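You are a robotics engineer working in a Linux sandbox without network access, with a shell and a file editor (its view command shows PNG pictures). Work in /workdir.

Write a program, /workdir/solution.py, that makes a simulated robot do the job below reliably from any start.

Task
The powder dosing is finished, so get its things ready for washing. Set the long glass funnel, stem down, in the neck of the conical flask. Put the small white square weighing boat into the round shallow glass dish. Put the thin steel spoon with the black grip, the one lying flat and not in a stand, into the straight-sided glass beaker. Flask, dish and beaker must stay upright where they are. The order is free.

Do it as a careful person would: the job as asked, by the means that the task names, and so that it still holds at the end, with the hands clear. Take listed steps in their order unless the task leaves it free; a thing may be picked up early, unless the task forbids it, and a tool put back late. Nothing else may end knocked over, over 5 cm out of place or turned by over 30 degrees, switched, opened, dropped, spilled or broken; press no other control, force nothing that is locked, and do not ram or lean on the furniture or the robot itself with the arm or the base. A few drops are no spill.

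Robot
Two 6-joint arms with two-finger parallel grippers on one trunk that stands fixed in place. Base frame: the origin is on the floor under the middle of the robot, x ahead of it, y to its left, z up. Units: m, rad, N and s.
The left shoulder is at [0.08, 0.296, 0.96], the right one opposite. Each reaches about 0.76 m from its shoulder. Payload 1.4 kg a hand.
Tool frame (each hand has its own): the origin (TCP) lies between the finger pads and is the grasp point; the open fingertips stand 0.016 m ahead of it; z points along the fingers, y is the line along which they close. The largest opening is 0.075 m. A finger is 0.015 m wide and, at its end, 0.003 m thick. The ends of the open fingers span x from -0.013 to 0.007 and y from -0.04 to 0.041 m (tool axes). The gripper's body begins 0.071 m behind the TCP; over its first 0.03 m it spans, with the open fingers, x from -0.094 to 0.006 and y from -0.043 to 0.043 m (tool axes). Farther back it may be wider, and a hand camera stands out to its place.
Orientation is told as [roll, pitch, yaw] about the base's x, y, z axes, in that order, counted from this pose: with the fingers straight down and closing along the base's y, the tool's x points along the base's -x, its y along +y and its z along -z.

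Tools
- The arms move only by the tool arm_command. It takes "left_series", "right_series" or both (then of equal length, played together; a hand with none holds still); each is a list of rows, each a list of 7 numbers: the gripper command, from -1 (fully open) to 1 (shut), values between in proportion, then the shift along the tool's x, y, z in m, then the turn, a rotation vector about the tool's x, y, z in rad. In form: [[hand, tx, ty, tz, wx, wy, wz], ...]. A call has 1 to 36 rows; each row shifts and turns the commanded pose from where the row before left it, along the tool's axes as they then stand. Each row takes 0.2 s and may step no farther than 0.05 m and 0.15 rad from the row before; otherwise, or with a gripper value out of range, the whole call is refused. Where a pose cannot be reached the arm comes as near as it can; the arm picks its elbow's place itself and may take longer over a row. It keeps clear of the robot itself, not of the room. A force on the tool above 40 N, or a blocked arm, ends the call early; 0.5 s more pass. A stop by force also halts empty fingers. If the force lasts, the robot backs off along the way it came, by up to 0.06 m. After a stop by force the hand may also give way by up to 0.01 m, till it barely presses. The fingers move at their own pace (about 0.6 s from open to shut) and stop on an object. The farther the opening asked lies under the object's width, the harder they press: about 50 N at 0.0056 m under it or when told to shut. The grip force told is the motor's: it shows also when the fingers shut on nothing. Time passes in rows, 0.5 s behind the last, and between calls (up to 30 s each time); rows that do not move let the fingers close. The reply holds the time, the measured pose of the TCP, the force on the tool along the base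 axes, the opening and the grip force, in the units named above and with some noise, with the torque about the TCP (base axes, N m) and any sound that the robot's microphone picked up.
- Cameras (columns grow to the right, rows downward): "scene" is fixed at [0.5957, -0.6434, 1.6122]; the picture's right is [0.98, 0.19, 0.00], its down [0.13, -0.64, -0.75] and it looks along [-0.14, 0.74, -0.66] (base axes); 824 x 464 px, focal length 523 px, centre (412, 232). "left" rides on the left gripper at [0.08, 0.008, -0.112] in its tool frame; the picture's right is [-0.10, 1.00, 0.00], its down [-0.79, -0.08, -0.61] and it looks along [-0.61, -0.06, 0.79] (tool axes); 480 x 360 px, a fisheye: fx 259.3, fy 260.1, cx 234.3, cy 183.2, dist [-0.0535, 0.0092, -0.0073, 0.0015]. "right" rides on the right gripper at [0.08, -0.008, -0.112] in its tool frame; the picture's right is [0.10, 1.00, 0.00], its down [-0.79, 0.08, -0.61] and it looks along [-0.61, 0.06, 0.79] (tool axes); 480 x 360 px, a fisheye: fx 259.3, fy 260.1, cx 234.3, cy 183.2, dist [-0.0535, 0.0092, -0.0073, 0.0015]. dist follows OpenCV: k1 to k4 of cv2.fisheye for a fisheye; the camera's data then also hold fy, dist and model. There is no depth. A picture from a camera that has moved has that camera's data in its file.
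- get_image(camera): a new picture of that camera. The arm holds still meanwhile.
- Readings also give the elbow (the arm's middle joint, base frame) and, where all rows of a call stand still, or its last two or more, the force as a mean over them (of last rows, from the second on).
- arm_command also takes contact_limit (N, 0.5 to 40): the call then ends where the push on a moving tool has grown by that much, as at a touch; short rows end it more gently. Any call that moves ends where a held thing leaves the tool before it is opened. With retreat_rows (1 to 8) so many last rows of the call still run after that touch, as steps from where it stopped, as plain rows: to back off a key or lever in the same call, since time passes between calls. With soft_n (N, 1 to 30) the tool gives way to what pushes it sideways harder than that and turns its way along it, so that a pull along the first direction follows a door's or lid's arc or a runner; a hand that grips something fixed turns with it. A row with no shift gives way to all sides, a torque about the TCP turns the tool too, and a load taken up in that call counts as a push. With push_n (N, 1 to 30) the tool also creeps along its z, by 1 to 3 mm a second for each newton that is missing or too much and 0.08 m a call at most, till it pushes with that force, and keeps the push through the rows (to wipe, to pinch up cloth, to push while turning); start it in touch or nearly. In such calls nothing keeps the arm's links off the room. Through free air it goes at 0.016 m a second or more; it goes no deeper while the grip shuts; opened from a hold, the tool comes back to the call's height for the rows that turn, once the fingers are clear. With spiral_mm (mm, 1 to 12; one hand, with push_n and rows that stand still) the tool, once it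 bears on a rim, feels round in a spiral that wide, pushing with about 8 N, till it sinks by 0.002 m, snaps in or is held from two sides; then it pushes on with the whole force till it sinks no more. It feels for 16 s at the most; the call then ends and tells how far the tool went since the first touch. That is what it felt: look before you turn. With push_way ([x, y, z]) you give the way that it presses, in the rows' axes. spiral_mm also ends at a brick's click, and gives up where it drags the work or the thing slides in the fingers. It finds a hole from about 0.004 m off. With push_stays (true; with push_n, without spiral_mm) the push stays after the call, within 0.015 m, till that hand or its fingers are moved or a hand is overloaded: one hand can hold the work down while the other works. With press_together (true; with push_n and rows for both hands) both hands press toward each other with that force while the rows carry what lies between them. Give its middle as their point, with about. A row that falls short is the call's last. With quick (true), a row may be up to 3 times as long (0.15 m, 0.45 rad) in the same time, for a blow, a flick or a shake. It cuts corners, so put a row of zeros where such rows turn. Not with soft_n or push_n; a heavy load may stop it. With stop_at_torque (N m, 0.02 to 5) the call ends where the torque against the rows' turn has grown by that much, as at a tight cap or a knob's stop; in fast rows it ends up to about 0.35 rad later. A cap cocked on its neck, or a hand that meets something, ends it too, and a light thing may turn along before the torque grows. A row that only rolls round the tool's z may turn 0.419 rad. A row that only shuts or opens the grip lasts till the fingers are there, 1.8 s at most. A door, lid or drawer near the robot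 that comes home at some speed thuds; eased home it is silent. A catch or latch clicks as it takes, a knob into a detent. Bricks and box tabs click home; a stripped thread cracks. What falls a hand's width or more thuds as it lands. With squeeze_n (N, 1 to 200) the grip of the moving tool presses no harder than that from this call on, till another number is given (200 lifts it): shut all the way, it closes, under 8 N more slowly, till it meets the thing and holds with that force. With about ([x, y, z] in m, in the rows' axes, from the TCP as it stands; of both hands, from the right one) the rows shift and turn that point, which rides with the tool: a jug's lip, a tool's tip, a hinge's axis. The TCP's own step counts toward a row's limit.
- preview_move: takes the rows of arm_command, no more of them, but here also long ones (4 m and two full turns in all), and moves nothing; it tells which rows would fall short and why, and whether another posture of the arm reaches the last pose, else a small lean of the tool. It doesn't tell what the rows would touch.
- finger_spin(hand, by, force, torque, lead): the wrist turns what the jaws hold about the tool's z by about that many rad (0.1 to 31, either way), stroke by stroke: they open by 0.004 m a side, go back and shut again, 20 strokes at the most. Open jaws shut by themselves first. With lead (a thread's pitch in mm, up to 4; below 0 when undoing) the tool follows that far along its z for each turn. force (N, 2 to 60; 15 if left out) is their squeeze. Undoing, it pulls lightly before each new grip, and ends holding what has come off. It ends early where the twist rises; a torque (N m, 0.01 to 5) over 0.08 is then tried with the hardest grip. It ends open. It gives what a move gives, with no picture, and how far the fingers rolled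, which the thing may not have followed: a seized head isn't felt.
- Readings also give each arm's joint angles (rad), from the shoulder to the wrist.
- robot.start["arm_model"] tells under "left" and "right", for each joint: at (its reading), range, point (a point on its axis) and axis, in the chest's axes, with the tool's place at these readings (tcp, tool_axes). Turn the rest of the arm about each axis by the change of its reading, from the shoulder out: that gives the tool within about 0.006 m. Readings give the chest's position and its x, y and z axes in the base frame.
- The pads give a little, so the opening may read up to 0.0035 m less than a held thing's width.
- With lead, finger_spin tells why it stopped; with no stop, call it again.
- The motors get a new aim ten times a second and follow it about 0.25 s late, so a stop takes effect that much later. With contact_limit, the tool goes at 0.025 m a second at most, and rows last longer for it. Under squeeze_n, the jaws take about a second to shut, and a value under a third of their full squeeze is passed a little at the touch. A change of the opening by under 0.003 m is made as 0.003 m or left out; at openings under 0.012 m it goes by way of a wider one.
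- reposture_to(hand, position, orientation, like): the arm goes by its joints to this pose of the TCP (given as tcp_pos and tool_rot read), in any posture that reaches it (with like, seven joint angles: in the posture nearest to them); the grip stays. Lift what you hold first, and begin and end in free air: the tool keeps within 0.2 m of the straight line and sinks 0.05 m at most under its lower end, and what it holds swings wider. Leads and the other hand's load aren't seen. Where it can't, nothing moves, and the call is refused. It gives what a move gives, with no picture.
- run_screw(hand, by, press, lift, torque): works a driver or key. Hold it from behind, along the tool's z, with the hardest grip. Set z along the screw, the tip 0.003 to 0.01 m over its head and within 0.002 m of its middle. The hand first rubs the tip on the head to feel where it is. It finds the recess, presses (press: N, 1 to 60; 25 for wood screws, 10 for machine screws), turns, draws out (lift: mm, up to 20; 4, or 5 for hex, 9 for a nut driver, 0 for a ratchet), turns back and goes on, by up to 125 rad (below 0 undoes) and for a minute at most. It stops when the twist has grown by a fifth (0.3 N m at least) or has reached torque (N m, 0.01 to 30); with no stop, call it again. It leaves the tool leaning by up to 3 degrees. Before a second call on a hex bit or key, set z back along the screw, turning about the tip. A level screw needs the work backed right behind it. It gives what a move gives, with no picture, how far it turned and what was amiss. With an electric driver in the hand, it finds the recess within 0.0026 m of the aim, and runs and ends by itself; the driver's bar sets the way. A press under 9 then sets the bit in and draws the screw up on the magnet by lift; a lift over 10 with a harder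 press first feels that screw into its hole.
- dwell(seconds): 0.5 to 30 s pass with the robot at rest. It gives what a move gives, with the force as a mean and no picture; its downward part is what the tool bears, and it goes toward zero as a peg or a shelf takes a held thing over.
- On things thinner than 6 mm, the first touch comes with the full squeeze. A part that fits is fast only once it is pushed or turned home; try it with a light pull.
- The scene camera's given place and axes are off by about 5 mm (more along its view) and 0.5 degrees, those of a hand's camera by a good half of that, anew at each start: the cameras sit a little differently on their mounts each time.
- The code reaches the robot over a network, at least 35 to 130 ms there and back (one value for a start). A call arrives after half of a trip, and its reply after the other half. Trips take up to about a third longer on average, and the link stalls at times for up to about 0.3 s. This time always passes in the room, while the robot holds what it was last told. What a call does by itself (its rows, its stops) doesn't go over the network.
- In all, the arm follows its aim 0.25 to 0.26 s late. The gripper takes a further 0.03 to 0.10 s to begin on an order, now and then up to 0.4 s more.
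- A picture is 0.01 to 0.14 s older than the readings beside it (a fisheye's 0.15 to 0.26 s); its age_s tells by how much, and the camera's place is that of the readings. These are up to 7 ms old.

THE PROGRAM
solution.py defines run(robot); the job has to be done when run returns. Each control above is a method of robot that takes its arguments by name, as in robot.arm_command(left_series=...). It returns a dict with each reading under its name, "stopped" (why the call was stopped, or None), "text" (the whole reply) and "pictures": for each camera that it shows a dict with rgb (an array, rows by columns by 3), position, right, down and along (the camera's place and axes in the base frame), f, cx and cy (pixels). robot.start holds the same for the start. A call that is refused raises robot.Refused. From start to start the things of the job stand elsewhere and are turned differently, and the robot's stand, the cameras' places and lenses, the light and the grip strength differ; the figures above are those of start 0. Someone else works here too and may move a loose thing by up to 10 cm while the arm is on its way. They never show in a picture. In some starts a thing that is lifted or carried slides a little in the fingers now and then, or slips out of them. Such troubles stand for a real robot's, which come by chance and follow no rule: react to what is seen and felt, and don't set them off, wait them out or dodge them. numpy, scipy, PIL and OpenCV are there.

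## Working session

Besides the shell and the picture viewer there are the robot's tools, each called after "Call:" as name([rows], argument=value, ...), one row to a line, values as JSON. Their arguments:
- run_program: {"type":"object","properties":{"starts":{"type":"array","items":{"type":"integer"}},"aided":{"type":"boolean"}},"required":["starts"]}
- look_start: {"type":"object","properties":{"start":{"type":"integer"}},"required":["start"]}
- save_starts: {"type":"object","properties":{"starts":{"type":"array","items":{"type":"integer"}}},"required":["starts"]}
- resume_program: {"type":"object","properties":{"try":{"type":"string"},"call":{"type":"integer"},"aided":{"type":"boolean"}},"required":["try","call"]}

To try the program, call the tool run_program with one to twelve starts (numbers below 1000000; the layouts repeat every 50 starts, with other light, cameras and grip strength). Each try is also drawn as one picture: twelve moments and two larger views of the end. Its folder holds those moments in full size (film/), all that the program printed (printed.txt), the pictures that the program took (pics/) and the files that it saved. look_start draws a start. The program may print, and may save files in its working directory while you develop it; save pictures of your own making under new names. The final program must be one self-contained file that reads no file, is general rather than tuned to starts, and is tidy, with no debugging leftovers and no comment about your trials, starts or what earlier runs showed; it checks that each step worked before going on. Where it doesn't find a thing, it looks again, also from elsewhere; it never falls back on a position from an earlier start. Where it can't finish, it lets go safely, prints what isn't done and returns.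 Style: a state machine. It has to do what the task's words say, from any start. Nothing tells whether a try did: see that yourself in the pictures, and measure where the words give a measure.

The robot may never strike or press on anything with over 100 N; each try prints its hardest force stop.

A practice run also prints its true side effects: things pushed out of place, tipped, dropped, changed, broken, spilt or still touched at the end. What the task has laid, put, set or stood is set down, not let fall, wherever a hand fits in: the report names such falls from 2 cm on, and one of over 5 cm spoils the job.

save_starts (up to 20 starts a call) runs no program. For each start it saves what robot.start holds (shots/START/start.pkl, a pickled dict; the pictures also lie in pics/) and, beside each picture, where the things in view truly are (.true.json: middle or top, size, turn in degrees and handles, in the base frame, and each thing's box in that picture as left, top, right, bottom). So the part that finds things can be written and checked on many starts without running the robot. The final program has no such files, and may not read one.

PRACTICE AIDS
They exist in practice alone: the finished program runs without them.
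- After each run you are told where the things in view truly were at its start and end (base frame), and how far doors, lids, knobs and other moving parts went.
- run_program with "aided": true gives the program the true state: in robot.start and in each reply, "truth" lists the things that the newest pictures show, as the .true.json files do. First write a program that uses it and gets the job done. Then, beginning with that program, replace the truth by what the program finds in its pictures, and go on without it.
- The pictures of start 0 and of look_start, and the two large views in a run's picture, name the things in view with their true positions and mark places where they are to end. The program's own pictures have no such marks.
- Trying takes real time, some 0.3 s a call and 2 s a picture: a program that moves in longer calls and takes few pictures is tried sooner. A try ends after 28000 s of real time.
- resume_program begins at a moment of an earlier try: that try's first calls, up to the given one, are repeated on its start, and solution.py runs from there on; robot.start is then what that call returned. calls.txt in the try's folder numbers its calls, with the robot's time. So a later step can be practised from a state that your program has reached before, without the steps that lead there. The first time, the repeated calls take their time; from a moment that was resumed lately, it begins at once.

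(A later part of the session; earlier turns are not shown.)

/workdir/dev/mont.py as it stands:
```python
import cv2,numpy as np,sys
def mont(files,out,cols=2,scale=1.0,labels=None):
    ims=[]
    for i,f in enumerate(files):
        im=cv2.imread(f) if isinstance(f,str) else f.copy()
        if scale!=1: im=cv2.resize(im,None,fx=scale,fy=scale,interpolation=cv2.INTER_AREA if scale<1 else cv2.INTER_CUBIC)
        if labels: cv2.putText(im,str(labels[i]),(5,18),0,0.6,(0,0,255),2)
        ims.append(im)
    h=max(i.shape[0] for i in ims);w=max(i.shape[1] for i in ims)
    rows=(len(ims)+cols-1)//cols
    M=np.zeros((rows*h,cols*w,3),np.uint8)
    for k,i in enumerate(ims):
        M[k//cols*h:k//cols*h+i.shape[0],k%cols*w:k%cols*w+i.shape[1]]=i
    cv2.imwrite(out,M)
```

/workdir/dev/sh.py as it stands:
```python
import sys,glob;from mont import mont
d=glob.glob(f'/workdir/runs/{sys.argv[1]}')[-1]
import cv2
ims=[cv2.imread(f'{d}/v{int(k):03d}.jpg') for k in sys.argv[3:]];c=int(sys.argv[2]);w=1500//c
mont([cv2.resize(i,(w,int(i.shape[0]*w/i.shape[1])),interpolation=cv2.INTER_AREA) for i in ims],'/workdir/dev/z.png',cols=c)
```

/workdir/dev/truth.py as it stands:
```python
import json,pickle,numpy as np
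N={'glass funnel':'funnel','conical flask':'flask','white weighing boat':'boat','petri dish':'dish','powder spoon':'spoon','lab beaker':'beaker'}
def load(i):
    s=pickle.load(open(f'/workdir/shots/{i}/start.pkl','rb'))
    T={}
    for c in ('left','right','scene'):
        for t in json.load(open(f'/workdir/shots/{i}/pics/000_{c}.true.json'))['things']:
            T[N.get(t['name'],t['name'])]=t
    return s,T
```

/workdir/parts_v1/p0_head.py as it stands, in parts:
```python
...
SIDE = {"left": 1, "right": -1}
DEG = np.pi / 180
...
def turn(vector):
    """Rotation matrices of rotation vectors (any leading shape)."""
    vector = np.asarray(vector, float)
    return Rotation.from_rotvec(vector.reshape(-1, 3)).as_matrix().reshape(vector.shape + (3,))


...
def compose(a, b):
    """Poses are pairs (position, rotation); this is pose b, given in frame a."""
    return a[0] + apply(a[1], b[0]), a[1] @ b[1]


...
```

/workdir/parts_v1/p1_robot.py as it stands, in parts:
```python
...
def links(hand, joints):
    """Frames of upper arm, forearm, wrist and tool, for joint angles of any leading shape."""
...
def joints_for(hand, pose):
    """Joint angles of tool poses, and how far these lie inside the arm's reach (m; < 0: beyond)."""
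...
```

```bash
cd /workdir && cat > dev/lg.sh <<'E'
#!/bin/bash
# lg.sh RUN from to [all]: compact log
f=$(ls -d /workdir/runs/$1 | tail -1)/log.txt
if [ "$4" = all ]; then sed -n "$2,$3p" $f | sed -E 's/ F \[[^]]*\]//; s/ +/ /g' | cut -c1-${W:-150}; else grep -n '' $f | sed -n "$2,$3p" | grep -vE '^[0-9]+:   [lr] ' | sed -E 's/ +/ /g' | cut -c1-${W:-150}; fi
E
chmod +x dev/lg.sh; dev/lg.sh 006_start0 1 125 all
```

```text
== RAISE call 0
v0 scene bea 0.52 FOUND bea 0.53 fun 0.61 FOUND fun 0.62 fla 0.59 FOUND fla 0.59 dis 0.60 FOUND dis 0.60 spo 0.57 FOUND spo 0.57 boa 0.46 FOUND boa 0.
 l 9 d119.7 t 6.0 [0.2974 0.2442 1.0003] o 0.0749 0.0 
 l 11 d135.9 t 8.8 [0.299 0.2998 1.1241] o 0.0749 0.0 
 r 9 d120.1 t 11.4 [ 0.2969 -0.2449 1.0008] o 0.0749 0.0 
 r 11 d136.0 t 14.2 [ 0.2982 -0.2992 1.1241] o 0.0749 0.1 
== SURVEY call 4
v1 scene bea 0.52 fun 0.60 fla 0.59 dis 0.59 spo 0.56 boa 0.49 |
v2 left bea 0.36 fun 0.50(0.8) fla 0.38(0.8) dis 0.61 spo 0.60 boa 0.43 |
v3 right bea 0.51 fun 0.51 fla 0.43(0.7) dis 0.46 spo 0.56 |
== CHOOSE call 7
boat 0.0199 left
== APPROACH call 7
 l 11 d172.5 t 19.2 [0.446 0.354 1.0656] o 0.0749 0.0 
v4 scene bea 0.52 fun 0.60 fla 0.58 dis 0.59 spo 0.56 boa 0.49 |
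v5 left fun 0.52 fla 0.27 dis 0.62 boa 0.64 |
 l 6 d69.0 t 22.4 [0.4504 0.3606 1. ] o 0.0749 0.1 
v6 scene bea 0.52 fun 0.60 fla 0.58 dis 0.59 spo 0.57 boa 0.41 |
v7 left fun 0.48(0.8) fla 0.27 dis 0.58 boa 0.59 |
== GRASP call 13
 l 2 d0.0 t 25.1 [0.4503 0.3604 0.9997] o 0.07 0.0 
 l 4 d6.5 t 26.5 [0.4452 0.3596 0.9919] o 0.07 0.2 
 l 4 d5.3 t 27.8 [0.4438 0.3599 0.9966] o 0.07 0.0 
 settled [-0.8 0.9 -0.8] [0.1 0.1 0.1]
 l 10 d53.3 t 30.4 [0.459 0.362 0.9539] o 0.07 0.1 
v8 left fun 0.37(0.7) fla 0.14(0.8) dis 0.58(0.6) boa 0.47 fla 0.15(0.8) |
 l 5 d13.9 t 32.5 [0.4559 0.3618 0.9388] o 0.07 0.0 
 settled [ 0.2 0.2 -0.9] [ 0.1 -0.1 0.1]
 l 8 d0.0 t 36.5 [0.4559 0.3618 0.9387] o 0.0451 6.9 
== LIFT call 20
 l 10 d52.8 t 39.1 [0.4424 0.3595 0.9793] o 0.0448 4.3 
v9 left fun 0.45(0.8) fla 0.24 dis 0.56 boa 0.35(0.5) | boa tip[-82. 87. 39.] err[-4. 0. 1.] tilt 4/8
== CARRY call 22
0.02 [-0.0618 0. 0. ]
 l 10 d130.3 t 42.6 [0.518 0.2864 1.0195] o 0.0206 0.0 stopped in row 7 (left hand): the held thing left the tool; the commanded pose is now the measu
TROUBLE the left arm stopped: stopped in row 7 (left hand): the held thing left the tool; the commanded pose is now the measured one
== RECOVER call 23
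 l 14 d238.3 t 46.0 [0.3125 0.3007 1.1322] o 0.0 0.0 
 l 2 d0.0 t 47.3 [0.311 0.3004 1.131 ] o 0.0745 0.1 
== SURVEY call 25
v10 scene bea 0.50 fun 0.59 fla 0.58 dis 0.52 spo 0.56 |
v11 left bea 0.35 fun 0.49(0.9) fla 0.37 dis 0.61 spo 0.59 boa 0.44 FOUND boa 0.48 |
v12 right bea 0.48 fun 0.51 fla 0.42(0.7) dis 0.46 spo 0.57 boa 0.38(0.5) |
== CHOOSE call 28
boat 0.0199 left
== APPROACH call 28
 l 16 d177.2 t 54.8 [0.4691 0.3051 1.0525] o 0.0745 0.2 
v13 scene bea 0.52 fun 0.60 fla 0.57 dis 0.53 spo 0.57 boa 0.34 |
v14 left dis 0.61 boa 0.60 |
 l 5 d58.0 t 57.8 [0.4741 0.3036 0.9882] o 0.0745 0.1 
v15 scene bea 0.51 fun 0.60 fla 0.59 dis 0.51 spo 0.57 boa 0.34(0.9) |
v16 left dis 0.58 boa 0.50 |
== GRASP call 34
 l 2 d0.0 t 60.4 [0.4742 0.3037 0.9882] o 0.0707 0.0 
 l 4 d7.2 t 61.8 [0.4721 0.3023 0.9957] o 0.0707 0.1 
 settled [ 0.2 -0.8 1. ] [-0.1 -0. -0.3]
 l 10 d54.9 t 64.4 [0.4812 0.3118 0.9523] o 0.0707 0.1 
v17 left dis 0.56(0.9) boa 0.42 |
 l 5 d14.5 t 66.4 [0.4795 0.316 0.9367] o 0.0707 0.1 
 l 4 d1.6 t 67.7 [0.4795 0.3157 0.9368] o 0.0707 0.0 
 l 4 d1.9 t 69.1 [0.4794 0.3147 0.9368] o 0.0707 0.1 
 settled [-0.4 -0.1 -0.9] [-0.2 0. -0.1]
 l 8 d0.0 t 76.0 [0.4793 0.3145 0.9374] o 0.0479 10.9 
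== LIFT call 42
 l 10 d52.9 t 78.6 [0.4705 0.3048 0.9774] o 0.0479 10.7 
v18 left dis -0.00 boa 0.25(0.6) dis 0.01 | boa tip[-47. 45. 2.] err[-11. -5. 39.] tilt 1/2
== CARRY call 44
0.02 [-0.0601 0. 0. ]
 l 21 d69.4 t 84.0 [0.522 0.2676 1.0201] o 0.0479 10.2 
== ALIGN call 45
v19 left fun 0.42 fla 0.30 dis -0.01 boa 0.33(0.6) dis -0.01 | boa tip[10. 65. 2.] err[-13. -66. 80.] tilt 2/0
v20 scene bea 0.51 fun 0.60 fla 0.59 dis -0.07 spo 0.57 boa 0.17(0.4) dis -0.07 | boa tip[10. 65. 2.] err[-13. -66. 80.] tilt 2/0
v21 left fun 0.42 fla 0.28 dis 0.01 boa 0.33(0.6) dis 0.01 | boa tip[10. 65. 2.] err[-13. -66. 81.] tilt 2/1
v22 scene bea 0.51 fun 0.60 fla 0.58 dis -0.03 spo 0.57 boa 0.21(0.4) dis -0.03 | boa tip[10. 65. 2.] err[-13. -66. 81.] tilt 2/1
 r 26 d494.3 t 93.0 [0.4864 0.1166 1.0152] o 0.0749 0.0 
v23 right fun 0.44(0.9) dis -0.00 boa 0.36 dis -0.00 | boa tip[10. 65. 2.] err[ -8. -67. 77.] tilt 3/1
v24 scene bea 0.53 fun 0.59 fla 0.59 dis -0.14(0.4) spo 0.58 boa 0.15(0.4) | boa tip[10. 65. 2.] err[ -8. -67. 77.] tilt 3/1
v25 right fun 0.39(0.9) dis -0.00 boa 0.41(0.6) dis 0.00 | boa tip[10. 65. 2.] err[ -8. -67. 76.] tilt 3/1
v26 scene bea 0.53 fun 0.59 fla 0.59 dis -0.16(0.4) spo 0.58 boa 0.14(0.4) | boa tip[ 9. 65. 2.] err[ -7. -67. 76.] tilt 3/1
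TROUBLE the dish is not there
== RECOVER call 54
== CARRY call 54
 r 26 d484.2 t 101.7 [ 0.3136 -0.2966 1.1211] o 0.0749 0.0 
0.02 [-0.0589 0. 0. ]
 l 4 d6.7 t 103.1 [0.5228 0.2692 1.0151] o 0.0479 10.6 
== ALIGN call 56
v27 left fun 0.42 fla 0.34 dis 0.03 boa 0.22(0.7) dis 0.02 boa 0.22(0.7) boa 0.41 | boa tip[ 7. 64. 4.] err[ -9. -65. 60.] tilt 29/4
v28 scene bea 0.52 fun 0.60 fla 0.58 dis 0.07 spo 0.57 boa 0.11(0.5) dis 0.07 | boa tip[ 7. 62. 9.] err[-10. -63. 55.] tilt 29/8
v29 left fun 0.40 fla 0.32 dis 0.01 boa 0.29 dis 0.00 | boa tip[ 7. 62. 9.] err[ -7. -64. 54.] tilt 29/8
v30 scene bea 0.52 fun 0.60 fla 0.59 dis 0.19 spo 0.57 boa 0.01(0.5) dis 0.16 | boa tip[ 7. 62. 9.] err[ -7. -64. 55.] tilt 29/8
 r 26 d488.5 t 111.7 [0.4902 0.1166 1.0064] o 0.0749 0.1 
v31 right fun 0.43(0.9) dis 0.18 boa 0.08(0.8) dis 0.17 boa 0.08(0.8) dis 0.41 FOUND dis 0.50 boa 0.32 | boa tip[ 73. -48. 0.] err[-43. 90. 34.] tilt 
v32 scene bea 0.53 fun 0.56 fla 0.59 dis 0.58(0.3) spo 0.58 boa 0.01(0.7) boa 0.01(0.7) boa 0.01(0.7) | boa tip[ 73. -48. 0.] err[-41. 95. 33.] tilt 2
v33 right fun 0.40(0.9) dis 0.49 boa 0.34 | boa tip[ 73. -48. 0.] err[-51. 95. 30.] tilt 12/0
v34 scene bea 0.53 fun 0.57 fla 0.59 dis 0.57(0.3) spo 0.58 boa -0.05(0.5) boa -0.05(0.5) boa 0.01(0.6) | boa tip[ 73. -48. 0.] err[-50. 96. 30.] tilt
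== CARRY call 65
 r 26 d486.3 t 119.8 [ 0.3181 -0.2951 1.1249] o 0.0749 0.1 
0.02 [-0.168 0. 0. ]
 l 25 d90.0 t 125.3 [0.4898 0.2266 1.0587] o 0.0 26.1 
== ALIGN call 67
TROUBLE the boat has left the fingers
== RECOVER call 67
 l 12 d205.5 t 128.3 [0.3144 0.3 1.1274] o 0.0 25.9 
 l 2 d0.0 t 130.0 [0.3133 0.2994 1.1279] o 0.0749 0.1 
== SURVEY call 69
v35 scene bea 0.51 fun 0.57 fla 0.57 dis 0.62 spo 0.56 |
v36 left bea 0.36 fun 0.51(0.8) fla 0.37(0.8) dis 0.56 spo 0.60 |
v37 right bea 0.48 fun 0.47 fla 0.49(0.6) dis 0.47 spo 0.56 |
 l 7 d102.9 t 135.0 [0.4094 0.2977 1.0997] o 0.0749 0.0 
v38 left bea 0.36(0.5) fun 0.47(0.8) fla 0.39(0.9) dis 0.59 spo 0.58 |
v39 scene bea 0.51 fun 0.58 fla 0.58 dis 0.61 spo 0.56 |
 l 7 d104.7 t 139.1 [0.3118 0.299 1.1315] o 0.0749 0.1 
 r 7 d96.3 t 141.1 [ 0.4056 -0.2984 1.0914] o 0.0749 0.0 
v40 right bea 0.48 fun 0.45 fla 0.52(0.6) dis 0.51(0.6) spo 0.55 |
v41 scene bea 0.50 fun 0.57 fla 0.58 dis 0.62 spo 0.56 |
 r 7 d105.4 t 145.2 [ 0.3083 -0.2992 1.1262] o 0.0749 0.1 
 r 13 d224.1 t 148.4 [ 0.4638 -0.1475 1.1166] o 0.0749 0.1 
v42 right bea 0.54 fun 0.48(0.9) fla 0.39 dis 0.60 spo 0.57 |
v43 scene bea 0.52 fun 0.56(0.9) fla 0.58 dis 0.63 spo 0.57 |
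 r 13 d221.5 t 153.7 [ 0.3072 -0.2964 1.1256] o 0.0749 0.0 
 l 17 d310.3 t 157.7 [0.4678 0.0416 1.1247] o 0.0749 0.1 
v44 left bea 0.43 fun 0.51(0.8) fla 0.50 spo 0.59 boa 0.46 FOUND boa 0.50 |
v45 scene bea 0.50 fun 0.58 fla 0.57 dis 0.62 spo 0.57 boa 0.35 |
== CHOOSE call 87
boat 0.0197 left
```

```bash
cd /workdir/dev && python sh.py 006_start0 3 8 9 11 16 17 18; ./lg.sh 006_start5 8 90 all | grep -vE '^ r |scene' | head -70
```

```text
v2 left bea 0.27 fun 0.50 fla 0.28 dis 0.57 spo 0.57 boa 0.49 |
v3 right bea 0.44 fun 0.52 dis 0.42 spo 0.52 |
== CHOOSE call 7
boat 0.02 left
== APPROACH call 7
 l 10 d153.5 t 19.6 [0.4314 0.3098 1.0542] o 0.0751 0.2 
v5 left bea 0.32 fun 0.00(0.0) fla 0.34(0.4) dis 0.54 spo 0.56 boa 0.62 |
 l 5 d63.1 t 22.8 [0.4259 0.3069 0.9908] o 0.0751 0.1 
v7 left bea 0.32 fun 0.50(0.6) dis 0.48(0.5) spo 0.56 boa 0.56 |
== GRASP call 13
 l 2 d0.0 t 25.6 [0.4262 0.3069 0.9898] o 0.07 0.2 
 l 4 d6.2 t 27.0 [0.4211 0.3026 0.986 ] o 0.07 0.1 
 l 4 d4.2 t 28.4 [0.4214 0.3026 0.9895] o 0.07 0.0 
 settled [-0.2 -0.4 -0.4] [-0. 0. -0.]
 l 9 d51.2 t 30.8 [0.4373 0.2999 0.9481] o 0.07 0.0 
v8 left bea 0.33 fun 0.51(0.5) dis 0.49(0.3) spo 0.57(0.9) boa 0.02 boa 0.02 |
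v9 left bea 0.33 fun 0.51(0.5) dis 0.48(0.3) spo 0.57(0.9) boa 0.02 boa 0.02 |
TROUBLE the boat is not between the fingers
== RECOVER call 19
 l 2 d0.0 t 33.5 [0.4372 0.2999 0.9479] o 0.07 0.0 
 l 10 d55.5 t 36.1 [0.4224 0.3011 0.9899] o 0.07 0.0 
 l 11 d178.6 t 38.9 [0.2999 0.3063 1.1213] o 0.07 0.1 
 l 2 d0.0 t 39.9 [0.2989 0.3065 1.1226] o 0.0751 0.1 
== SURVEY call 23
v11 left bea 0.27 fun 0.50 fla 0.30 dis 0.56 spo 0.58 boa 0.52 |
v12 right bea 0.44 fun 0.53 dis 0.39 spo 0.52 |
== CHOOSE call 26
boat 0.02 left
== APPROACH call 26
 l 8 d116.1 t 44.6 [0.3633 0.2623 1.0436] o 0.0751 0.2 
v14 left bea 0.24 fun 0.55(0.6) dis 0.51 spo 0.56 boa 0.59 |
 l 5 d57.6 t 47.9 [0.3637 0.2578 0.9857] o 0.0751 0.0 
v16 left bea 0.30 fun 0.50(0.4) dis 0.43 spo 0.54 boa 0.50 |
== GRASP call 32
 l 2 d0.0 t 50.5 [0.3632 0.2581 0.9843] o 0.07 0.1 
 settled [ 1.3 -1. -1.9] [-0.1 0.3 -0.3]
 l 9 d49.2 t 52.9 [0.3767 0.2536 0.9391] o 0.07 0.1 
v17 left bea 0.30 dis 0.36 spo 0.56 boa 0.42 |
 l 4 d7.1 t 54.8 [0.3755 0.2549 0.9317] o 0.07 0.0 
 settled [-0. 0.2 -0.5] [0.3 0.2 0.2]
 l 8 d0.0 t 58.8 [0.3747 0.2544 0.9294] o 0.0452 6.8 
== LIFT call 37
 l 9 d50.3 t 61.2 [0.3597 0.2593 0.9714] o 0.0449 4.9 
v18 left bea 0.32 fun 0.53(0.3) dis 0.42(0.9) spo 0.54 boa 0.36(0.5) | boa tip[-222. 98. 41.] err[-2. 4. 1.] tilt 4/10
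== CARRY call 39
0.02 [-0.276 0. 0. ]
 l 18 d251.1 t 63.6 [0.4022 0.2482 0.9991] o 0.032 0.1 stopped in row 5 (left hand): the held thing left the tool; the commanded pose is now the measu
TROUBLE the left arm stopped: stopped in row 5 (left hand): the held thing left the tool; the commanded pose is now the measured one
== RECOVER call 40
== CARRY call 40
0.02 [-0.276 0. 0. ]
 l 15 d205.2 t 67.2 [0.5851 0.1585 1.0161] o 0.0 11.8 
== ALIGN call 41
TROUBLE the boat has left the fingers
== RECOVER call 41
 l 19 d338.2 t 71.6 [0.3058 0.3027 1.1226] o 0.0 11.8 
 l 2 d0.0 t 73.2 [0.3034 0.3021 1.1211] o 0.0751 0.1 
== SURVEY call 43
v20 left bea 0.28 fun 0.50 fla 0.29 dis 0.56 spo 0.59 boa 0.52 |
v21 right bea 0.42 fun 0.54 fla 0.51(0.3) dis 0.37 spo 0.52 |
== CHOOSE call 46
boat 0.02 left
== APPROACH call 46
 l 8 d120.8 t 78.2 [0.3596 0.2342 1.0448] o 0.0751 0.2 
v23 left bea 0.26 fun 0.54(0.5) dis 0.50 spo 0.54 boa 0.59 |
 l 5 d57.5 t 81.3 [0.3611 0.2292 0.984 ] o 0.0751 0.1 
v25 left bea 0.25 fun 0.58(0.4) dis 0.49 spo 0.54 boa 0.55 |
== GRASP call 52
 l 2 d0.0 t 84.1 [0.361 0.229 0.9839] o 0.069 0.0 
 l 4 d4.6 t 85.5 [0.3595 0.2304 0.9864] o 0.069 0.1 
```

View /workdir/dev/z.png

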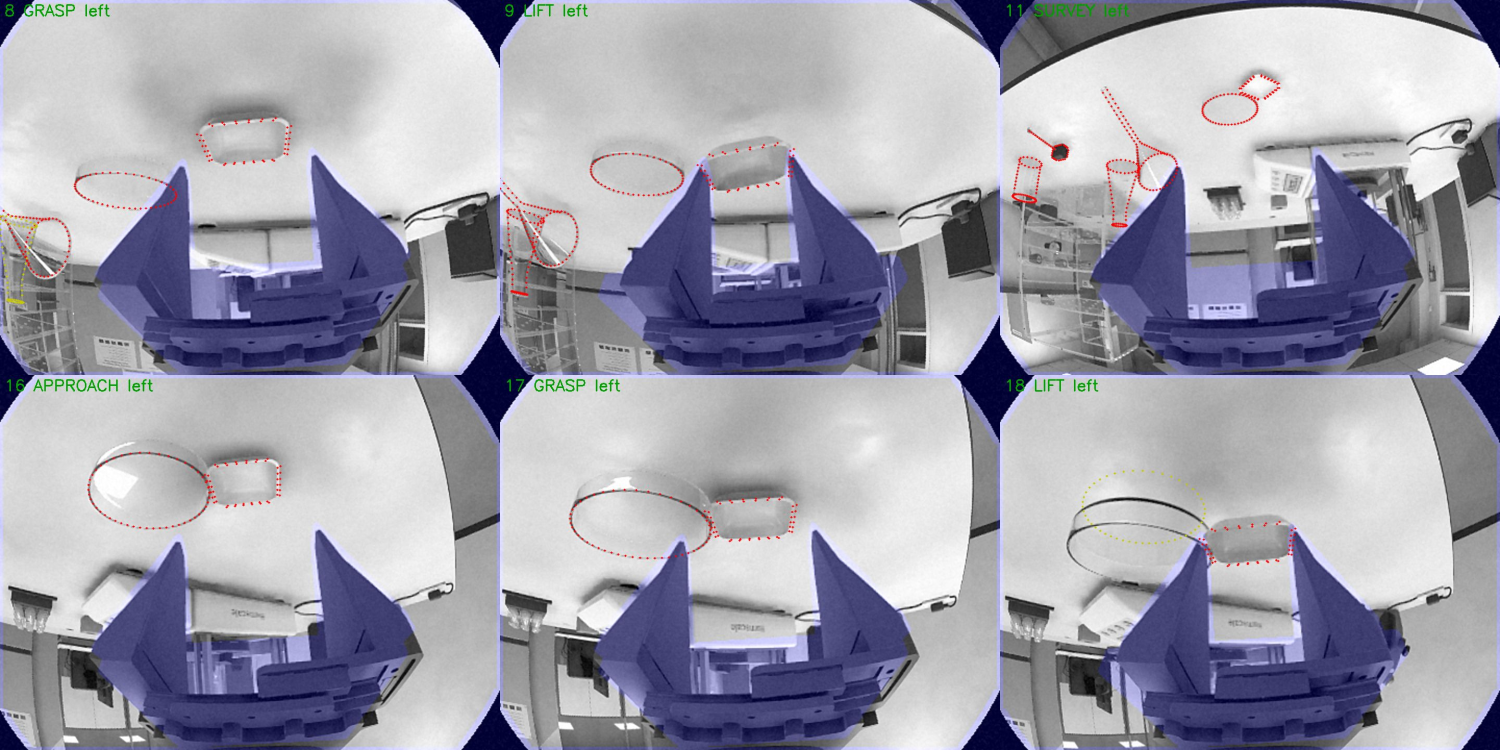

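```bash
cd /workdir/dev && for r in 005_start8 006_start{0,1,2,3,4,5}; do echo $r; grep -E -A5 '^   l 8 d0.0|^   r 8 d0.0' ../runs/$r/log.txt | grep -E ' o 0.04|boa (tip|err)' | grep -v 'fun err\|spo err' | sed -E 's/ F \[[^]]*\]//; s/ +/ /g; s/.*\| *(fla err[^t]*tilt [^ ]*)?//; s/ t [0-9.]+ \[[^]]*\]//' | cut -c1-70 | tr '\n' ';' ; echo; done; ./lg.sh 006_start4 14 100 all | grep -vE '^ r |scene' | head -60
```

```text
005_start8
 l 8 d0.0 o 0.0452 6.9 ; l 7 d50.4 o 0.0452 7.2 ; boa err[ 9. -4. 0.] tilt 2/2;
006_start0
 l 8 d0.0 o 0.0451 6.9 ; l 10 d52.8 o 0.0448 4.3 ;boa tip[-82. 87. 39.] err[-4. 0. 1.] tilt 4/8; l 8 d0.0 o 0.0479 10.9 ; l 10 d52.9 o 0.0479 10.7 ;boa tip[-47. 45. 2.] err[-11. -5. 39.] tilt 1/2; l 8 d0.0 o 0.0448 10.6 ; l 9 d51.0 o 0.0448 10.2 ;boa tip[ 55. -44. 37.] err[-2. 1. -8.] tilt 1/7;
006_start1
 l 8 d0.0 o 0.0449 10.1 ; l 10 d51.8 o 0.0449 10.1 ;boa tip[ 20. 128. 37.] err[-2. 3. -0.] tilt 2/2;
006_start2
 l 8 d0.0 o 0.0452 6.5 ; l 10 d52.4 o 0.0452 7.2 ;boa tip[ -89. -143. 43.] err[-6. 1. -7.] tilt 4/1;
006_start3
 l 8 d0.0 o 0.0452 6.3 ; l 9 d50.9 o 0.0452 6.3 ;boa tip[-129. 183. 39.] err[1. 1. 1.] tilt 2/1;
006_start4
 l 8 d0.0 o 0.0448 11.5 ; l 10 d52.5 o 0.0448 11.8 ;boa tip[-154. 124. 42.] err[-1. -1. 1.] tilt 1/1;
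006_start5
 l 8 d0.0 o 0.0452 6.8 ; l 9 d50.3 o 0.0449 4.9 ;boa tip[-222. 98. 41.] err[-2. 4. 1.] tilt 4/10; l 8 d0.0 o 0.0452 6.2 ; l 9 d51.2 o 0.0452 7.1 ;boa tip[-225. 72. 43.] err[-3. 3. 0.] tilt 0/1;
 l 18 d231.3 t 21.6 [0.4902 0.3633 0.9987] o 0.0749 0.0 
v5 left fun 0.37(0.8) fla 0.29(0.5) dis 0.53 boa 0.58 |
== GRASP call 10
 l 2 d0.0 t 24.1 [0.4905 0.3632 0.9988] o 0.0699 0.1 
 l 5 d12.1 t 25.7 [0.4861 0.362 0.9874] o 0.0699 0.1 
 settled [ 1.8 0.1 -1.4] [-0.3 -0.1 -0.2]
 l 10 d52.2 t 28.2 [0.493 0.3532 0.9409] o 0.0699 0.0 
v6 left fun 0.44(0.4) dis 0.42 boa 0.00 boa 0.00 boa 0.39 FOUND boa 0.52 |
v7 left fun 0.39(0.4) dis 0.41 boa 0.51 |
TROUBLE the boat is not between the fingers
== RECOVER call 15
 l 2 d0.0 t 30.4 [0.4929 0.3532 0.9408] o 0.0699 0.1 
 l 10 d57.5 t 32.9 [0.484 0.3612 0.9882] o 0.0699 0.0 
 l 17 d222.7 t 36.9 [0.3032 0.3055 1.1213] o 0.0699 0.0 
 l 2 d0.0 t 37.9 [0.3032 0.305 1.1213] o 0.0749 0.1 
== SURVEY call 19
v9 left bea 0.36 fun 0.46(0.9) fla 0.33 dis 0.53 spo 0.58 boa 0.36 |
v10 right bea 0.51 fun 0.52 fla 0.51(0.3) dis 0.45 spo 0.54 |
== CHOOSE call 22
boat 0.0199 left
== APPROACH call 22
 l 14 d151.4 t 43.2 [0.4215 0.3455 1.0411] o 0.0749 0.0 
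v12 left dis 0.63 boa 0.55 |
 l 5 d54.9 t 46.2 [0.4273 0.3496 0.9898] o 0.0749 0.0 
v14 left dis 0.61 boa 0.48 |
== GRASP call 28
 l 2 d0.0 t 48.6 [0.427 0.3495 0.9893] o 0.0699 0.1 
 settled [ 2. -0.3 2.3] [-0. 0.2 0.5]
 l 10 d55.5 t 51.2 [0.4371 0.3611 0.9385] o 0.0699 0.1 
v15 left dis 0.56(0.7) boa 0.38 |
 l 5 d8.9 t 53.2 [0.4342 0.359 0.932 ] o 0.0699 0.0 
 l 4 d1.5 t 54.6 [0.4334 0.3574 0.9284] o 0.0699 0.0 
 l 4 d2.5 t 56.0 [0.4335 0.3571 0.9285] o 0.0699 0.0 
 settled [-1.1 -0.4 -3. ] [-0.2 0.1 0. ]
 l 8 d0.0 t 59.9 [0.4334 0.3571 0.9285] o 0.0448 11.5 
== LIFT call 35
 l 10 d52.5 t 62.5 [0.4241 0.3482 0.971 ] o 0.0448 11.8 
v16 left dis 0.58 boa 0.35(0.5) | boa tip[-154. 124. 42.] err[-1. -1. 1.] tilt 1/1
== CARRY call 37
0.02 [-0.1419 0. 0. ]
 l 19 d198.7 t 67.3 [0.5781 0.2325 1.0167] o 0.0448 11.2 
== ALIGN call 38
v17 left fun 0.50 fla 0.37 dis 0.63 boa 0.21(0.5) boa 0.18(0.5) | boa tip[ 3. 4. 87.] err[-1. 0. 1.] tilt 2/0
TROUBLE the boat does not show in the fingers
== RECOVER call 40
== CARRY call 40
0.02 [-0.1415 0. 0. ]
 l 3 d15.8 t 69.9 [0.5777 0.2281 0.9998] o 0.0448 12.1 
== ALIGN call 41
v19 left fun 0.48(0.9) fla 0.40 dis 0.61 boa 0.19(0.5) boa 0.19(0.5) boa 0.55(0.5) | boa tip[ 2. -1. 70.] err[ 4. 0. 16.] tilt 2/2
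 l 8 d39.5 t 73.7 [0.5698 0.2285 0.9542] o 0.0448 11.6 
 l 4 d7.9 t 75.1 [0.5712 0.2279 0.9606] o 0.0448 11.4 
 l 4 d2.2 t 76.4 [0.5712 0.2296 0.961 ] o 0.0448 11.6 
 settled [ 0.3 0.1 -0.4] [ 0.1 0.1 -0.1]
== LOWER call 46
 l 7 d33.7 t 78.4 [0.5738 0.2298 0.9351] o 0.0448 11.5 
v21 left fun 0.49(0.5) fla 0.22 dis 0.52(0.8) boa 0.28(0.5) fla 0.22 | boa tip[-3. -1. 5.] err[ 5. -1. 16.] tilt 1/2
 l 5 d13.7 t 80.5 [0.5779 0.2296 0.9336] o 0.0448 11.4 
 l 5 d13.9 t 82.0 [0.5778 0.23 0.9327] o 0.0448 11.3 
 l 5 d12.7 t 83.6 [0.5774 0.23 0.932 ] o 0.0448 11.5 
```

```bash
cd /workdir/dev && cat > t20.py <<'E'
from lib import *
import sys
def J(x,h):
    q,s=x[h+"_joint angles"],-SIDE[h]
    return np.array([s*q[0],q[1],q[3],q[4],s*(q[5]-np.pi/2),s*q[6]])
def data(name):
    d=sorted(glob.glob(f'/workdir/runs/{name}'))[-1];start,rep=pickle.load(open(d+'/log.pkl','rb'))
    out=[]
    for h in SIDE:
        q=J(start,h);C=links(h,q)[3]
        for kind,k,x in rep:
            if kind!='arm_command' or h+'_series' not in k: continue
            path=[joints_for(h,C)[0]]
            for r in np.array(k[h+'_series']):
                C=compose(C,(r[1:4],turn(r[4:7])));path.append(joints_for(h,C)[0])
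            q1=J(x,h)
            if x['stopped']: C=links(h,q1)[3]
            else: out.append((h,np.array(path),q,q1,x[h+'_opening'],x[h+'_finger_force']))
            q=q1
    return out
if __name__=='__main__':
    import cv2
    names=sys.argv[1:]
    im=np.full((len(names)*220,6*250,3),255,'u1')
    for i,n in enumerate(names):
        for h,path,q0,q1,o,f in data(n):
            for j in range(6):
                dq=path[-1,j]-path[0,j]
                xx=np.sign(dq)*np.log1p(abs(dq)/.003)/6;e=(q1[j]-path[-1,j])/DEG
                cv2.circle(im,(int(250*j+125+xx*120),int(220*i+110-e*50)),2,(0,0,255) if h=='left' else (255,0,0),-1)
        for j in range(6):
            cv2.rectangle(im,(250*j,220*i),(250*j+250,220*i+220),(0,0,0));cv2.line(im,(250*j,220*i+110),(250*j+250,220*i+110),(200,200,200));cv2.line(im,(250*j+125,220*i),(250*j+125,220*i+220),(200,200,200))
            for s in(-1,1): cv2.line(im,(250*j,220*i+110+50*s),(250*j+250,220*i+110+50*s),(230,230,230))
    cv2.imwrite('z.png',im)
E
python t20.py 006_start1 006_start2 006_start3 006_start5
```

```text
(no output)
```

View /workdir/dev/z.png

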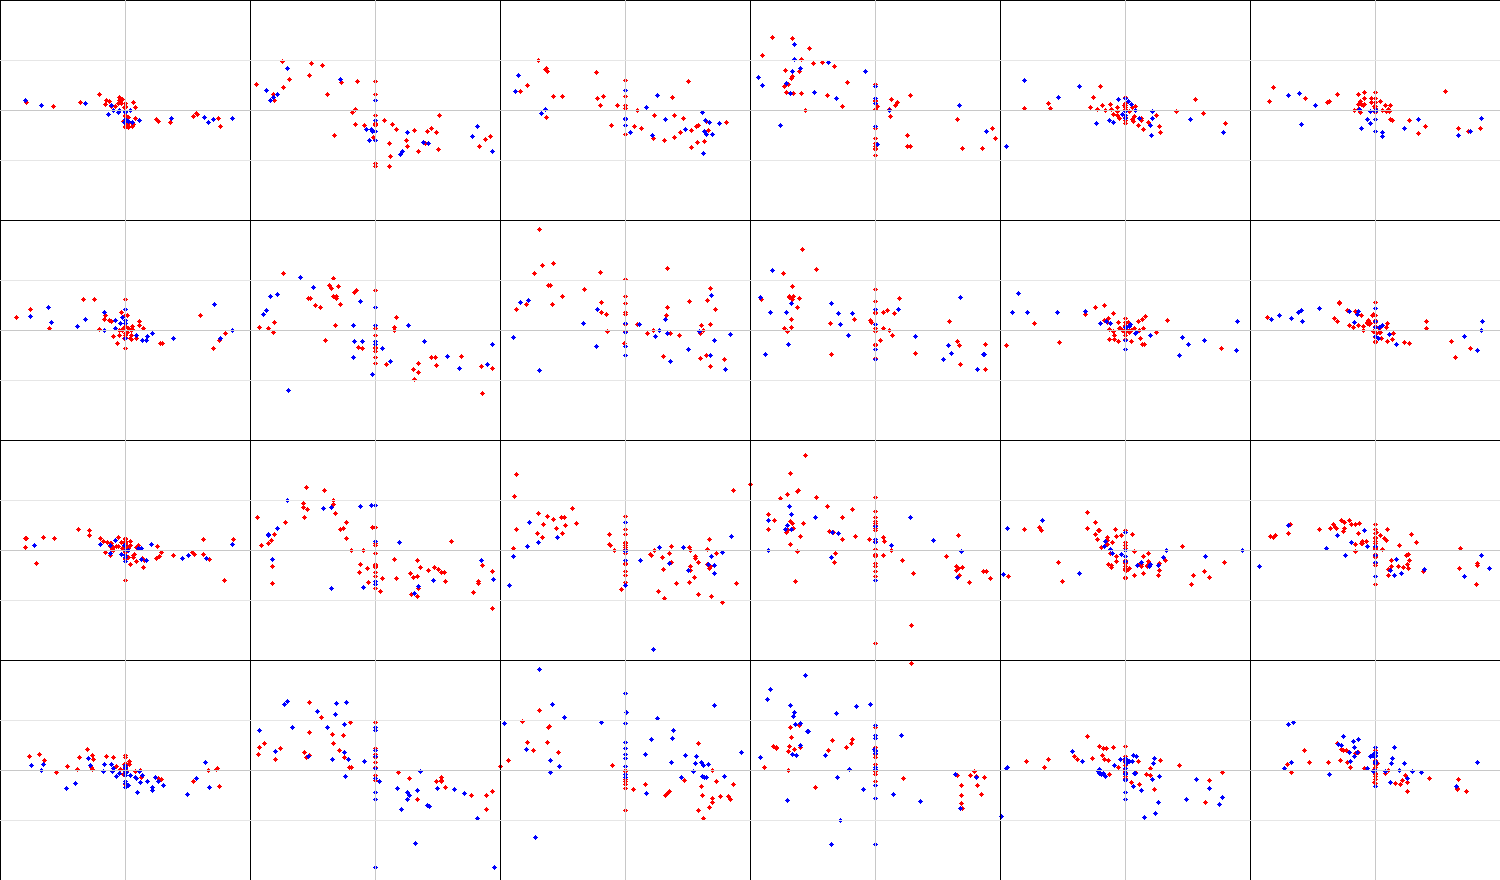

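```bash
cd /workdir/dev && cat > t21.py <<'E'
from t20 import *
D=[d for n in ['006_start%d'%i for i in range(6)]+['005_start8'] for d in data(n)]
D=[d for d in D if len(d[1])>3 and abs(d[1][-1]-d[1][0]).max()>1e-4 and abs(d[1][-1]-d[1][-3]).max()<1e-6]
l0=np.array([d[1][0]-d[2] for d in D])/DEG;l1=np.array([d[1][-1]-d[3] for d in D])/DEG;dq=np.array([d[3]-d[2] for d in D])/DEG;dc=np.array([d[1][-1]-d[1][0] for d in D])/DEG
print(len(D))
from scipy.optimize import least_squares
for j in range(6):
  for lo,hi in((0,1.5),(1.5,15),(15,300)):
    m=(abs(dc[:,j])>=lo)&(abs(dc[:,j])<hi)
    f=lambda p:np.clip(l0[m,j]+p[0]*dc[m,j],p[1]-p[2],p[1]+p[2])-l1[m,j]
    r=least_squares(f,[.6,0,.4],loss='soft_l1',f_scale=.2)
    print(j,lo,m.sum(),r.x.round(2),'rms now %.2f model %.2f'%(np.sqrt(np.mean((l1-l0)[m,j]**2)),np.sqrt(np.mean(f(r.x)**2))))
E
python t21.py; for s in 0 2 3 5; do echo start $s; grep -E 'spo tip|fun tip' ../runs/006_start$s/log.txt | sed -E 's/ +/ /g; s/(v[0-9]+ [a-z]+) .*(spo|fun) ([-0-9.()]+).*\|/\1 \2 \3/' | grep -oE '^v[0-9]+ [a-z]+|(spo|fun) tip.*' | paste - - | cut -c1-80; done
```

```text
401
0 0 296 [0.49 0.03 0.21] rms now 0.13 model 0.10
0 1.5 56 [ 0.6  -0.    0.14] rms now 0.32 model 0.19
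0 15 49 [ 0.6  -0.02  0.19] rms now 0.35 model 0.17
1 0 192 [ 0.95 -0.09  0.76] rms now 0.58 model 0.35
1 1.5 113 [ 0.67 -0.16  0.65] rms now 1.02 model 0.25
1 15 96 [0.6  0.16 0.49] rms now 1.01 model 0.36
2 0 119 [ 0.35 -1.04  1.36] rms now 0.41 model 0.39
2 1.5 195 [ 0.16 -0.22  0.53] rms now 0.69 model 0.42
2 15 87 [ 0.6  -0.18  0.36] rms now 1.45 model 0.68
3 0 128 [0.65 0.29 0.58] rms now 0.53 model 0.47
3 1.5 190 [ 0.6  -0.08  0.46] rms now 0.62 model 0.55
3 15 83 [0.6 0.  0.4] rms now 0.96 model 0.39
4 0 313 [0.78 0.01 0.27] rms now 0.24 model 0.17
4 1.5 53 [0.6  0.   0.23] rms now 0.47 model 0.26
4 15 35 [ 0.6  -0.05  0.33] rms now 0.53 model 0.20
5 0 297 [ 0.77 -0.05  0.34] rms now 0.24 model 0.14
5 1.5 61 [0.6  0.01 0.25] rms now 0.40 model 0.20
5 15 43 [ 0.6  -0.06  0.29] rms now 0.55 model 0.29
start 0
v99 right	spo tip[-82. 79. 69.] err[-71. 55. -6.] tilt 90/92
v100 right	spo tip[ -2. 11. 145.] err[ -8. -16. 3.] tilt 27/20
v101 scene	spo tip[ -2. 11. 145.] err[ -7. -16. 3.] tilt 27/20
v102 right	spo tip[ 3. 8. 75.] err[ -7. -16. 4.] tilt 22/16
v103 right	spo tip[-4. 0. 26.] err[-7. -9. 2.] tilt 20/15
v110 left	fun tip[-207. 235. 51.] err[ -84. -115. -5.] tilt 82/86
v111 right	fun tip[-12. -5. 186.] err[ 3. 5. -2.] tilt 5/6
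v112 scene	fun tip[-12. -5. 186.] err[-0. 4. -1.] tilt 6/6
v113 right	fun tip[ -1. -5. 156.] err[ 2. 4. -2.] tilt 0/1
v114 scene	fun tip[ -1. -4. 156.] err[ 0. 2. -0.] tilt 1/1
v115 right	fun tip[ 0. -4. 135.] err[ 2. 3. -2.] tilt 0/0
v116 right	fun tip[ -5. -1. 106.] err[ 4. 0. -1.] tilt 1/1
v117 right	fun tip[-5. -1. 53.] err[ 5. -1. -2.] tilt 1/1
start 2
v19 right	spo tip[-76. 142. 66.] err[-117. -24. -1.] tilt 90/90
v20 right	spo tip[ 27. 40. 136.] err[-28. -30. -0.] tilt 22/4
v21 scene	spo tip[ 27. 40. 136.] err[-28. -30. -0.] tilt 22/4
v22 right	spo tip[ 27. 40. 135.] err[-30. -32. 4.] tilt 26/4
v23 scene	spo tip[ 27. 40. 135.] err[-30. -32. 4.] tilt 26/4
v24 left	spo tip[ 27. 39. 135.] err[ 2. -2. -0.] tilt 5/4
v25 scene	spo tip[ 27. 39. 135.] err[ 2. -2. -0.] tilt 5/4
v26 right	spo tip[-10. -4. 62.] err[13. 11. -5.] tilt 16/22
v27 right	spo tip[-23. -18. 42.] err[19. 14. -9.] tilt 17/27
v34 left	fun tip[-267. 158. 48.] err[ -56. -106. -2.] tilt 81/82
v35 right	fun tip[ -9. 3. 198.] err[ 1. -0. -5.] tilt 0/1
v36 scene	fun tip[ -9. 3. 198.] err[ 3. 3. -3.] tilt 1/1
v37 right	fun tip[ -3. -1. 157.] err[ 4. 2. -3.] tilt 0/2
v38 scene	fun tip[ -4. -1. 157.] err[ 5. 2. -3.] tilt 0/2
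v39 right	fun tip[ -5. -1. 141.] err[ 5. 1. -4.] tilt 0/2
v40 right	fun tip[ -6. -1. 103.] err[ 5. -1. -1.] tilt 0/2
v41 right	fun tip[-5. -1. 53.] err[ 5. -2. 1.] tilt 1/2
start 3
v36 right	spo tip[-182. -97. 66.] err[-64. 58. -3.] tilt 90/91
v37 right	spo tip[ -7. 3. 147.] err[ 8. -1. 2.] tilt 16/19
v38 scene	spo tip[ -7. 3. 147.] err[ 8. -2. 2.] tilt 16/19
v39 right	spo tip[-17. -4. 55.] err[ 5. 3. -4.] tilt 22/24
v40 right	spo tip[-23. -7. 27.] err[11. 1. -1.] tilt 18/21
v53 left	fun tip[-73. 225. 46.] err[ -60. -108. -0.] tilt 82/82
v54 right	fun tip[-10. 2. 185.] err[2. 2. 1.] tilt 0/1
v55 scene	fun tip[-10. 2. 185.] err[1. 7. 3.] tilt 3/1
v56 right	fun tip[ -3. -2. 151.] err[4. 1. 3.] tilt 0/1
v57 scene	fun tip[ -3. -2. 151.] err[6. 4. 4.] tilt 1/1
v58 right	fun tip[ -6. -0. 133.] err[9. 1. 1.] tilt 1/2
v59 right	fun tip[-5. -1. 85.] err[ 5. -0. -2.] tilt 1/2
v60 right	fun tip[-3. -3. 45.] err[ 1. -0. -2.] tilt 1/1
start 5
v37 right	spo tip[-182. 100. 70.] err[-2. 11. -2.] tilt 90/90
v38 right	spo tip[ 4. -6. 153.] err[ 4. -3. -7.] tilt 16/21
v39 scene	spo tip[ 4. -6. 153.] err[-3. 0. -3.] tilt 21/21
v40 right	spo tip[-4. 7. 76.] err[-3. -2. -4.] tilt 22/23
v41 right	spo tip[-15. 11. 32.] err[-1. -2. -0.] tilt 22/24
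v48 right	fun tip[-252. 178. 42.] err[ -66. -110. -1.] tilt 82/83
v49 left	fun tip[ -8. 1. 203.] err[ 3. -3. -1.] tilt 1/1
v50 scene	fun tip[ -8. 1. 203.] err[ 1. -4. 1.] tilt 1/1
v51 left	fun tip[ 2. 2. 150.] err[-3. -2. -3.] tilt 1/0
v52 scene	fun tip[ 2. 2. 150.] err[-1. -3. -3.] tilt 1/0
v53 left	fun tip[ -1. 3. 141.] err[ 2. -3. -5.] tilt 0/1
v54 left	fun tip[ -8. 4. 112.] err[11. -3. -4.] tilt 3/3
v55 left	fun tip[-2. 3. 51.] err[ 4. 0. -3.] tilt 1/1
```

```bash
cd /workdir/dev && W=130 ./lg.sh 006_start0 126 300 all | grep -vE '^ r |scene|right|d0.0|^== (SURVEY|CHOOSE|RECOVER)' | sed -E 's/(bea|fun|fla|spo) -?[0-9.]+(\([0-9.]+\))? //g' | head -75
```

```text
== APPROACH call 87
 l 11 d181.3 t 162.1 [0.5692 0.1656 1.0406] o 0.0749 0.1 
v47 left boa 0.65 |
 l 5 d47.2 t 164.7 [0.5739 0.1726 0.9932] o 0.0749 0.1 
v49 left dis 0.61(0.6) boa 0.61 |
== GRASP call 93
 settled [ 2.9 0.8 -1. ] [-0.1 -0.1 0.5]
 l 9 d50.1 t 169.0 [0.5882 0.1703 0.9603] o 0.0711 0.0 
v50 left dis 0.58(0.7) boa 0.51 |
TROUBLE the boat is not between the fingers
 l 10 d55.3 t 172.9 [0.5715 0.1728 0.9933] o 0.0711 0.0 
 l 18 d318.7 t 177.1 [0.3094 0.2999 1.1372] o 0.0711 0.1 
v52 left dis 0.56 boa 0.39 |
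boat 0.0188 left
== APPROACH call 103
 l 17 d303.6 t 183.8 [0.5642 0.1703 1.0468] o 0.0749 0.1 
v55 left boa 0.63 |
 l 5 d54.7 t 186.4 [0.5743 0.1683 0.9959] o 0.0749 0.1 
v57 left dis 0.62(0.6) boa 0.60 |
== GRASP call 109
 l 4 d5.0 t 190.0 [0.5709 0.1691 0.9885] o 0.0711 0.1 
 l 4 d5.0 t 191.3 [0.5696 0.1702 0.9879] o 0.0711 0.1 
 l 4 d6.2 t 192.7 [0.5714 0.17 0.9908] o 0.0711 0.1 
 settled [ 1.1 0.4 -2.5] [0.1 0.1 0. ]
 l 9 d49.2 t 195.0 [0.588 0.1672 0.961 ] o 0.0711 0.1 
v58 left dis 0.60(0.7) boa 0.52 |
TROUBLE the boat is not between the fingers
 l 10 d55.3 t 198.9 [0.5716 0.1695 0.9943] o 0.0711 0.0 
 l 18 d320.8 t 203.1 [0.3089 0.2995 1.1374] o 0.0711 0.0 
v60 left dis 0.54 boa 0.36 |
boat 0.0188 left
== APPROACH call 122
 l 17 d304.7 t 209.5 [0.5643 0.1709 1.0467] o 0.0749 0.2 
v63 left boa 0.62 |
 l 5 d54.5 t 212.2 [0.574 0.1683 0.9992] o 0.0749 0.0 
v65 left dis 0.64(0.6) boa 0.63 |
== GRASP call 128
 l 4 d6.1 t 215.5 [0.5701 0.1697 0.9852] o 0.0711 0.0 
 l 4 d7.5 t 216.9 [0.5705 0.1695 0.9895] o 0.0711 0.2 
 settled [ 0.3 -0.3 -3.1] [0.1 0.3 0. ]
 l 9 d48.9 t 219.2 [0.5882 0.1674 0.9568] o 0.0711 0.0 
v66 left dis 0.56(0.7) boa 0.48 |
TROUBLE the boat is not between the fingers
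 l 10 d55.5 t 223.2 [0.5718 0.1692 0.9891] o 0.0711 0.0 
 l 18 d323.2 t 227.4 [0.3091 0.2984 1.1361] o 0.0711 0.1 
v68 left dis 0.57 boa 0.40 |
boat 0.0186 left
== APPROACH call 140
 l 17 d303.7 t 234.1 [0.5639 0.1716 1.0466] o 0.0749 0.0 
v71 left boa 0.64 |
 l 5 d54.5 t 236.8 [0.5757 0.1684 0.9996] o 0.0749 0.1 
v73 left dis 0.64(0.6) boa 0.61 |
== GRASP call 146
 l 4 d6.3 t 240.7 [0.5703 0.1699 0.9848] o 0.0711 0.0 
 l 4 d8.2 t 242.0 [0.5702 0.1703 0.9889] o 0.0711 0.1 
 l 4 d4.3 t 243.4 [0.5703 0.1699 0.9904] o 0.0711 0.1 
 settled [-0.2 -0.3 -3. ] [0.1 0.4 0. ]
 l 9 d49.1 t 245.8 [0.589 0.1664 0.9627] o 0.0711 0.2 
v74 left dis 0.58(0.7) boa 0.52 |
TROUBLE the boat is not between the fingers
 l 10 d55.3 t 249.8 [0.5719 0.1689 0.9965] o 0.0711 0.0 
 l 18 d320.3 t 254.0 [0.3104 0.3018 1.1363] o 0.0711 0.1 
v76 left dis 0.55 boa 0.35 |
boat 0.0185 left
== APPROACH call 159
 l 17 d303.7 t 261.2 [0.5655 0.1713 1.0482] o 0.0749 0.1 
v79 left boa 0.63 |
 l 5 d56.0 t 264.3 [0.5735 0.1686 0.9961] o 0.0749 0.0 
v81 left dis 0.63(0.6) boa 0.61 |
== GRASP call 165
 settled [ 2.9 -0.5 2.2] [-0. -0.3 0.2]
 l 10 d53.2 t 269.3 [0.5872 0.1674 0.947 ] o 0.0711 0.2 
v82 left dis 0.57(0.8) boa 0.43 |
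 l 4 d7.9 t 271.2 [0.5862 0.1696 0.9372] o 0.0711 0.0 
 l 4 d3.0 t 272.6 [0.587 0.1704 0.9381] o 0.0711 0.0 
```

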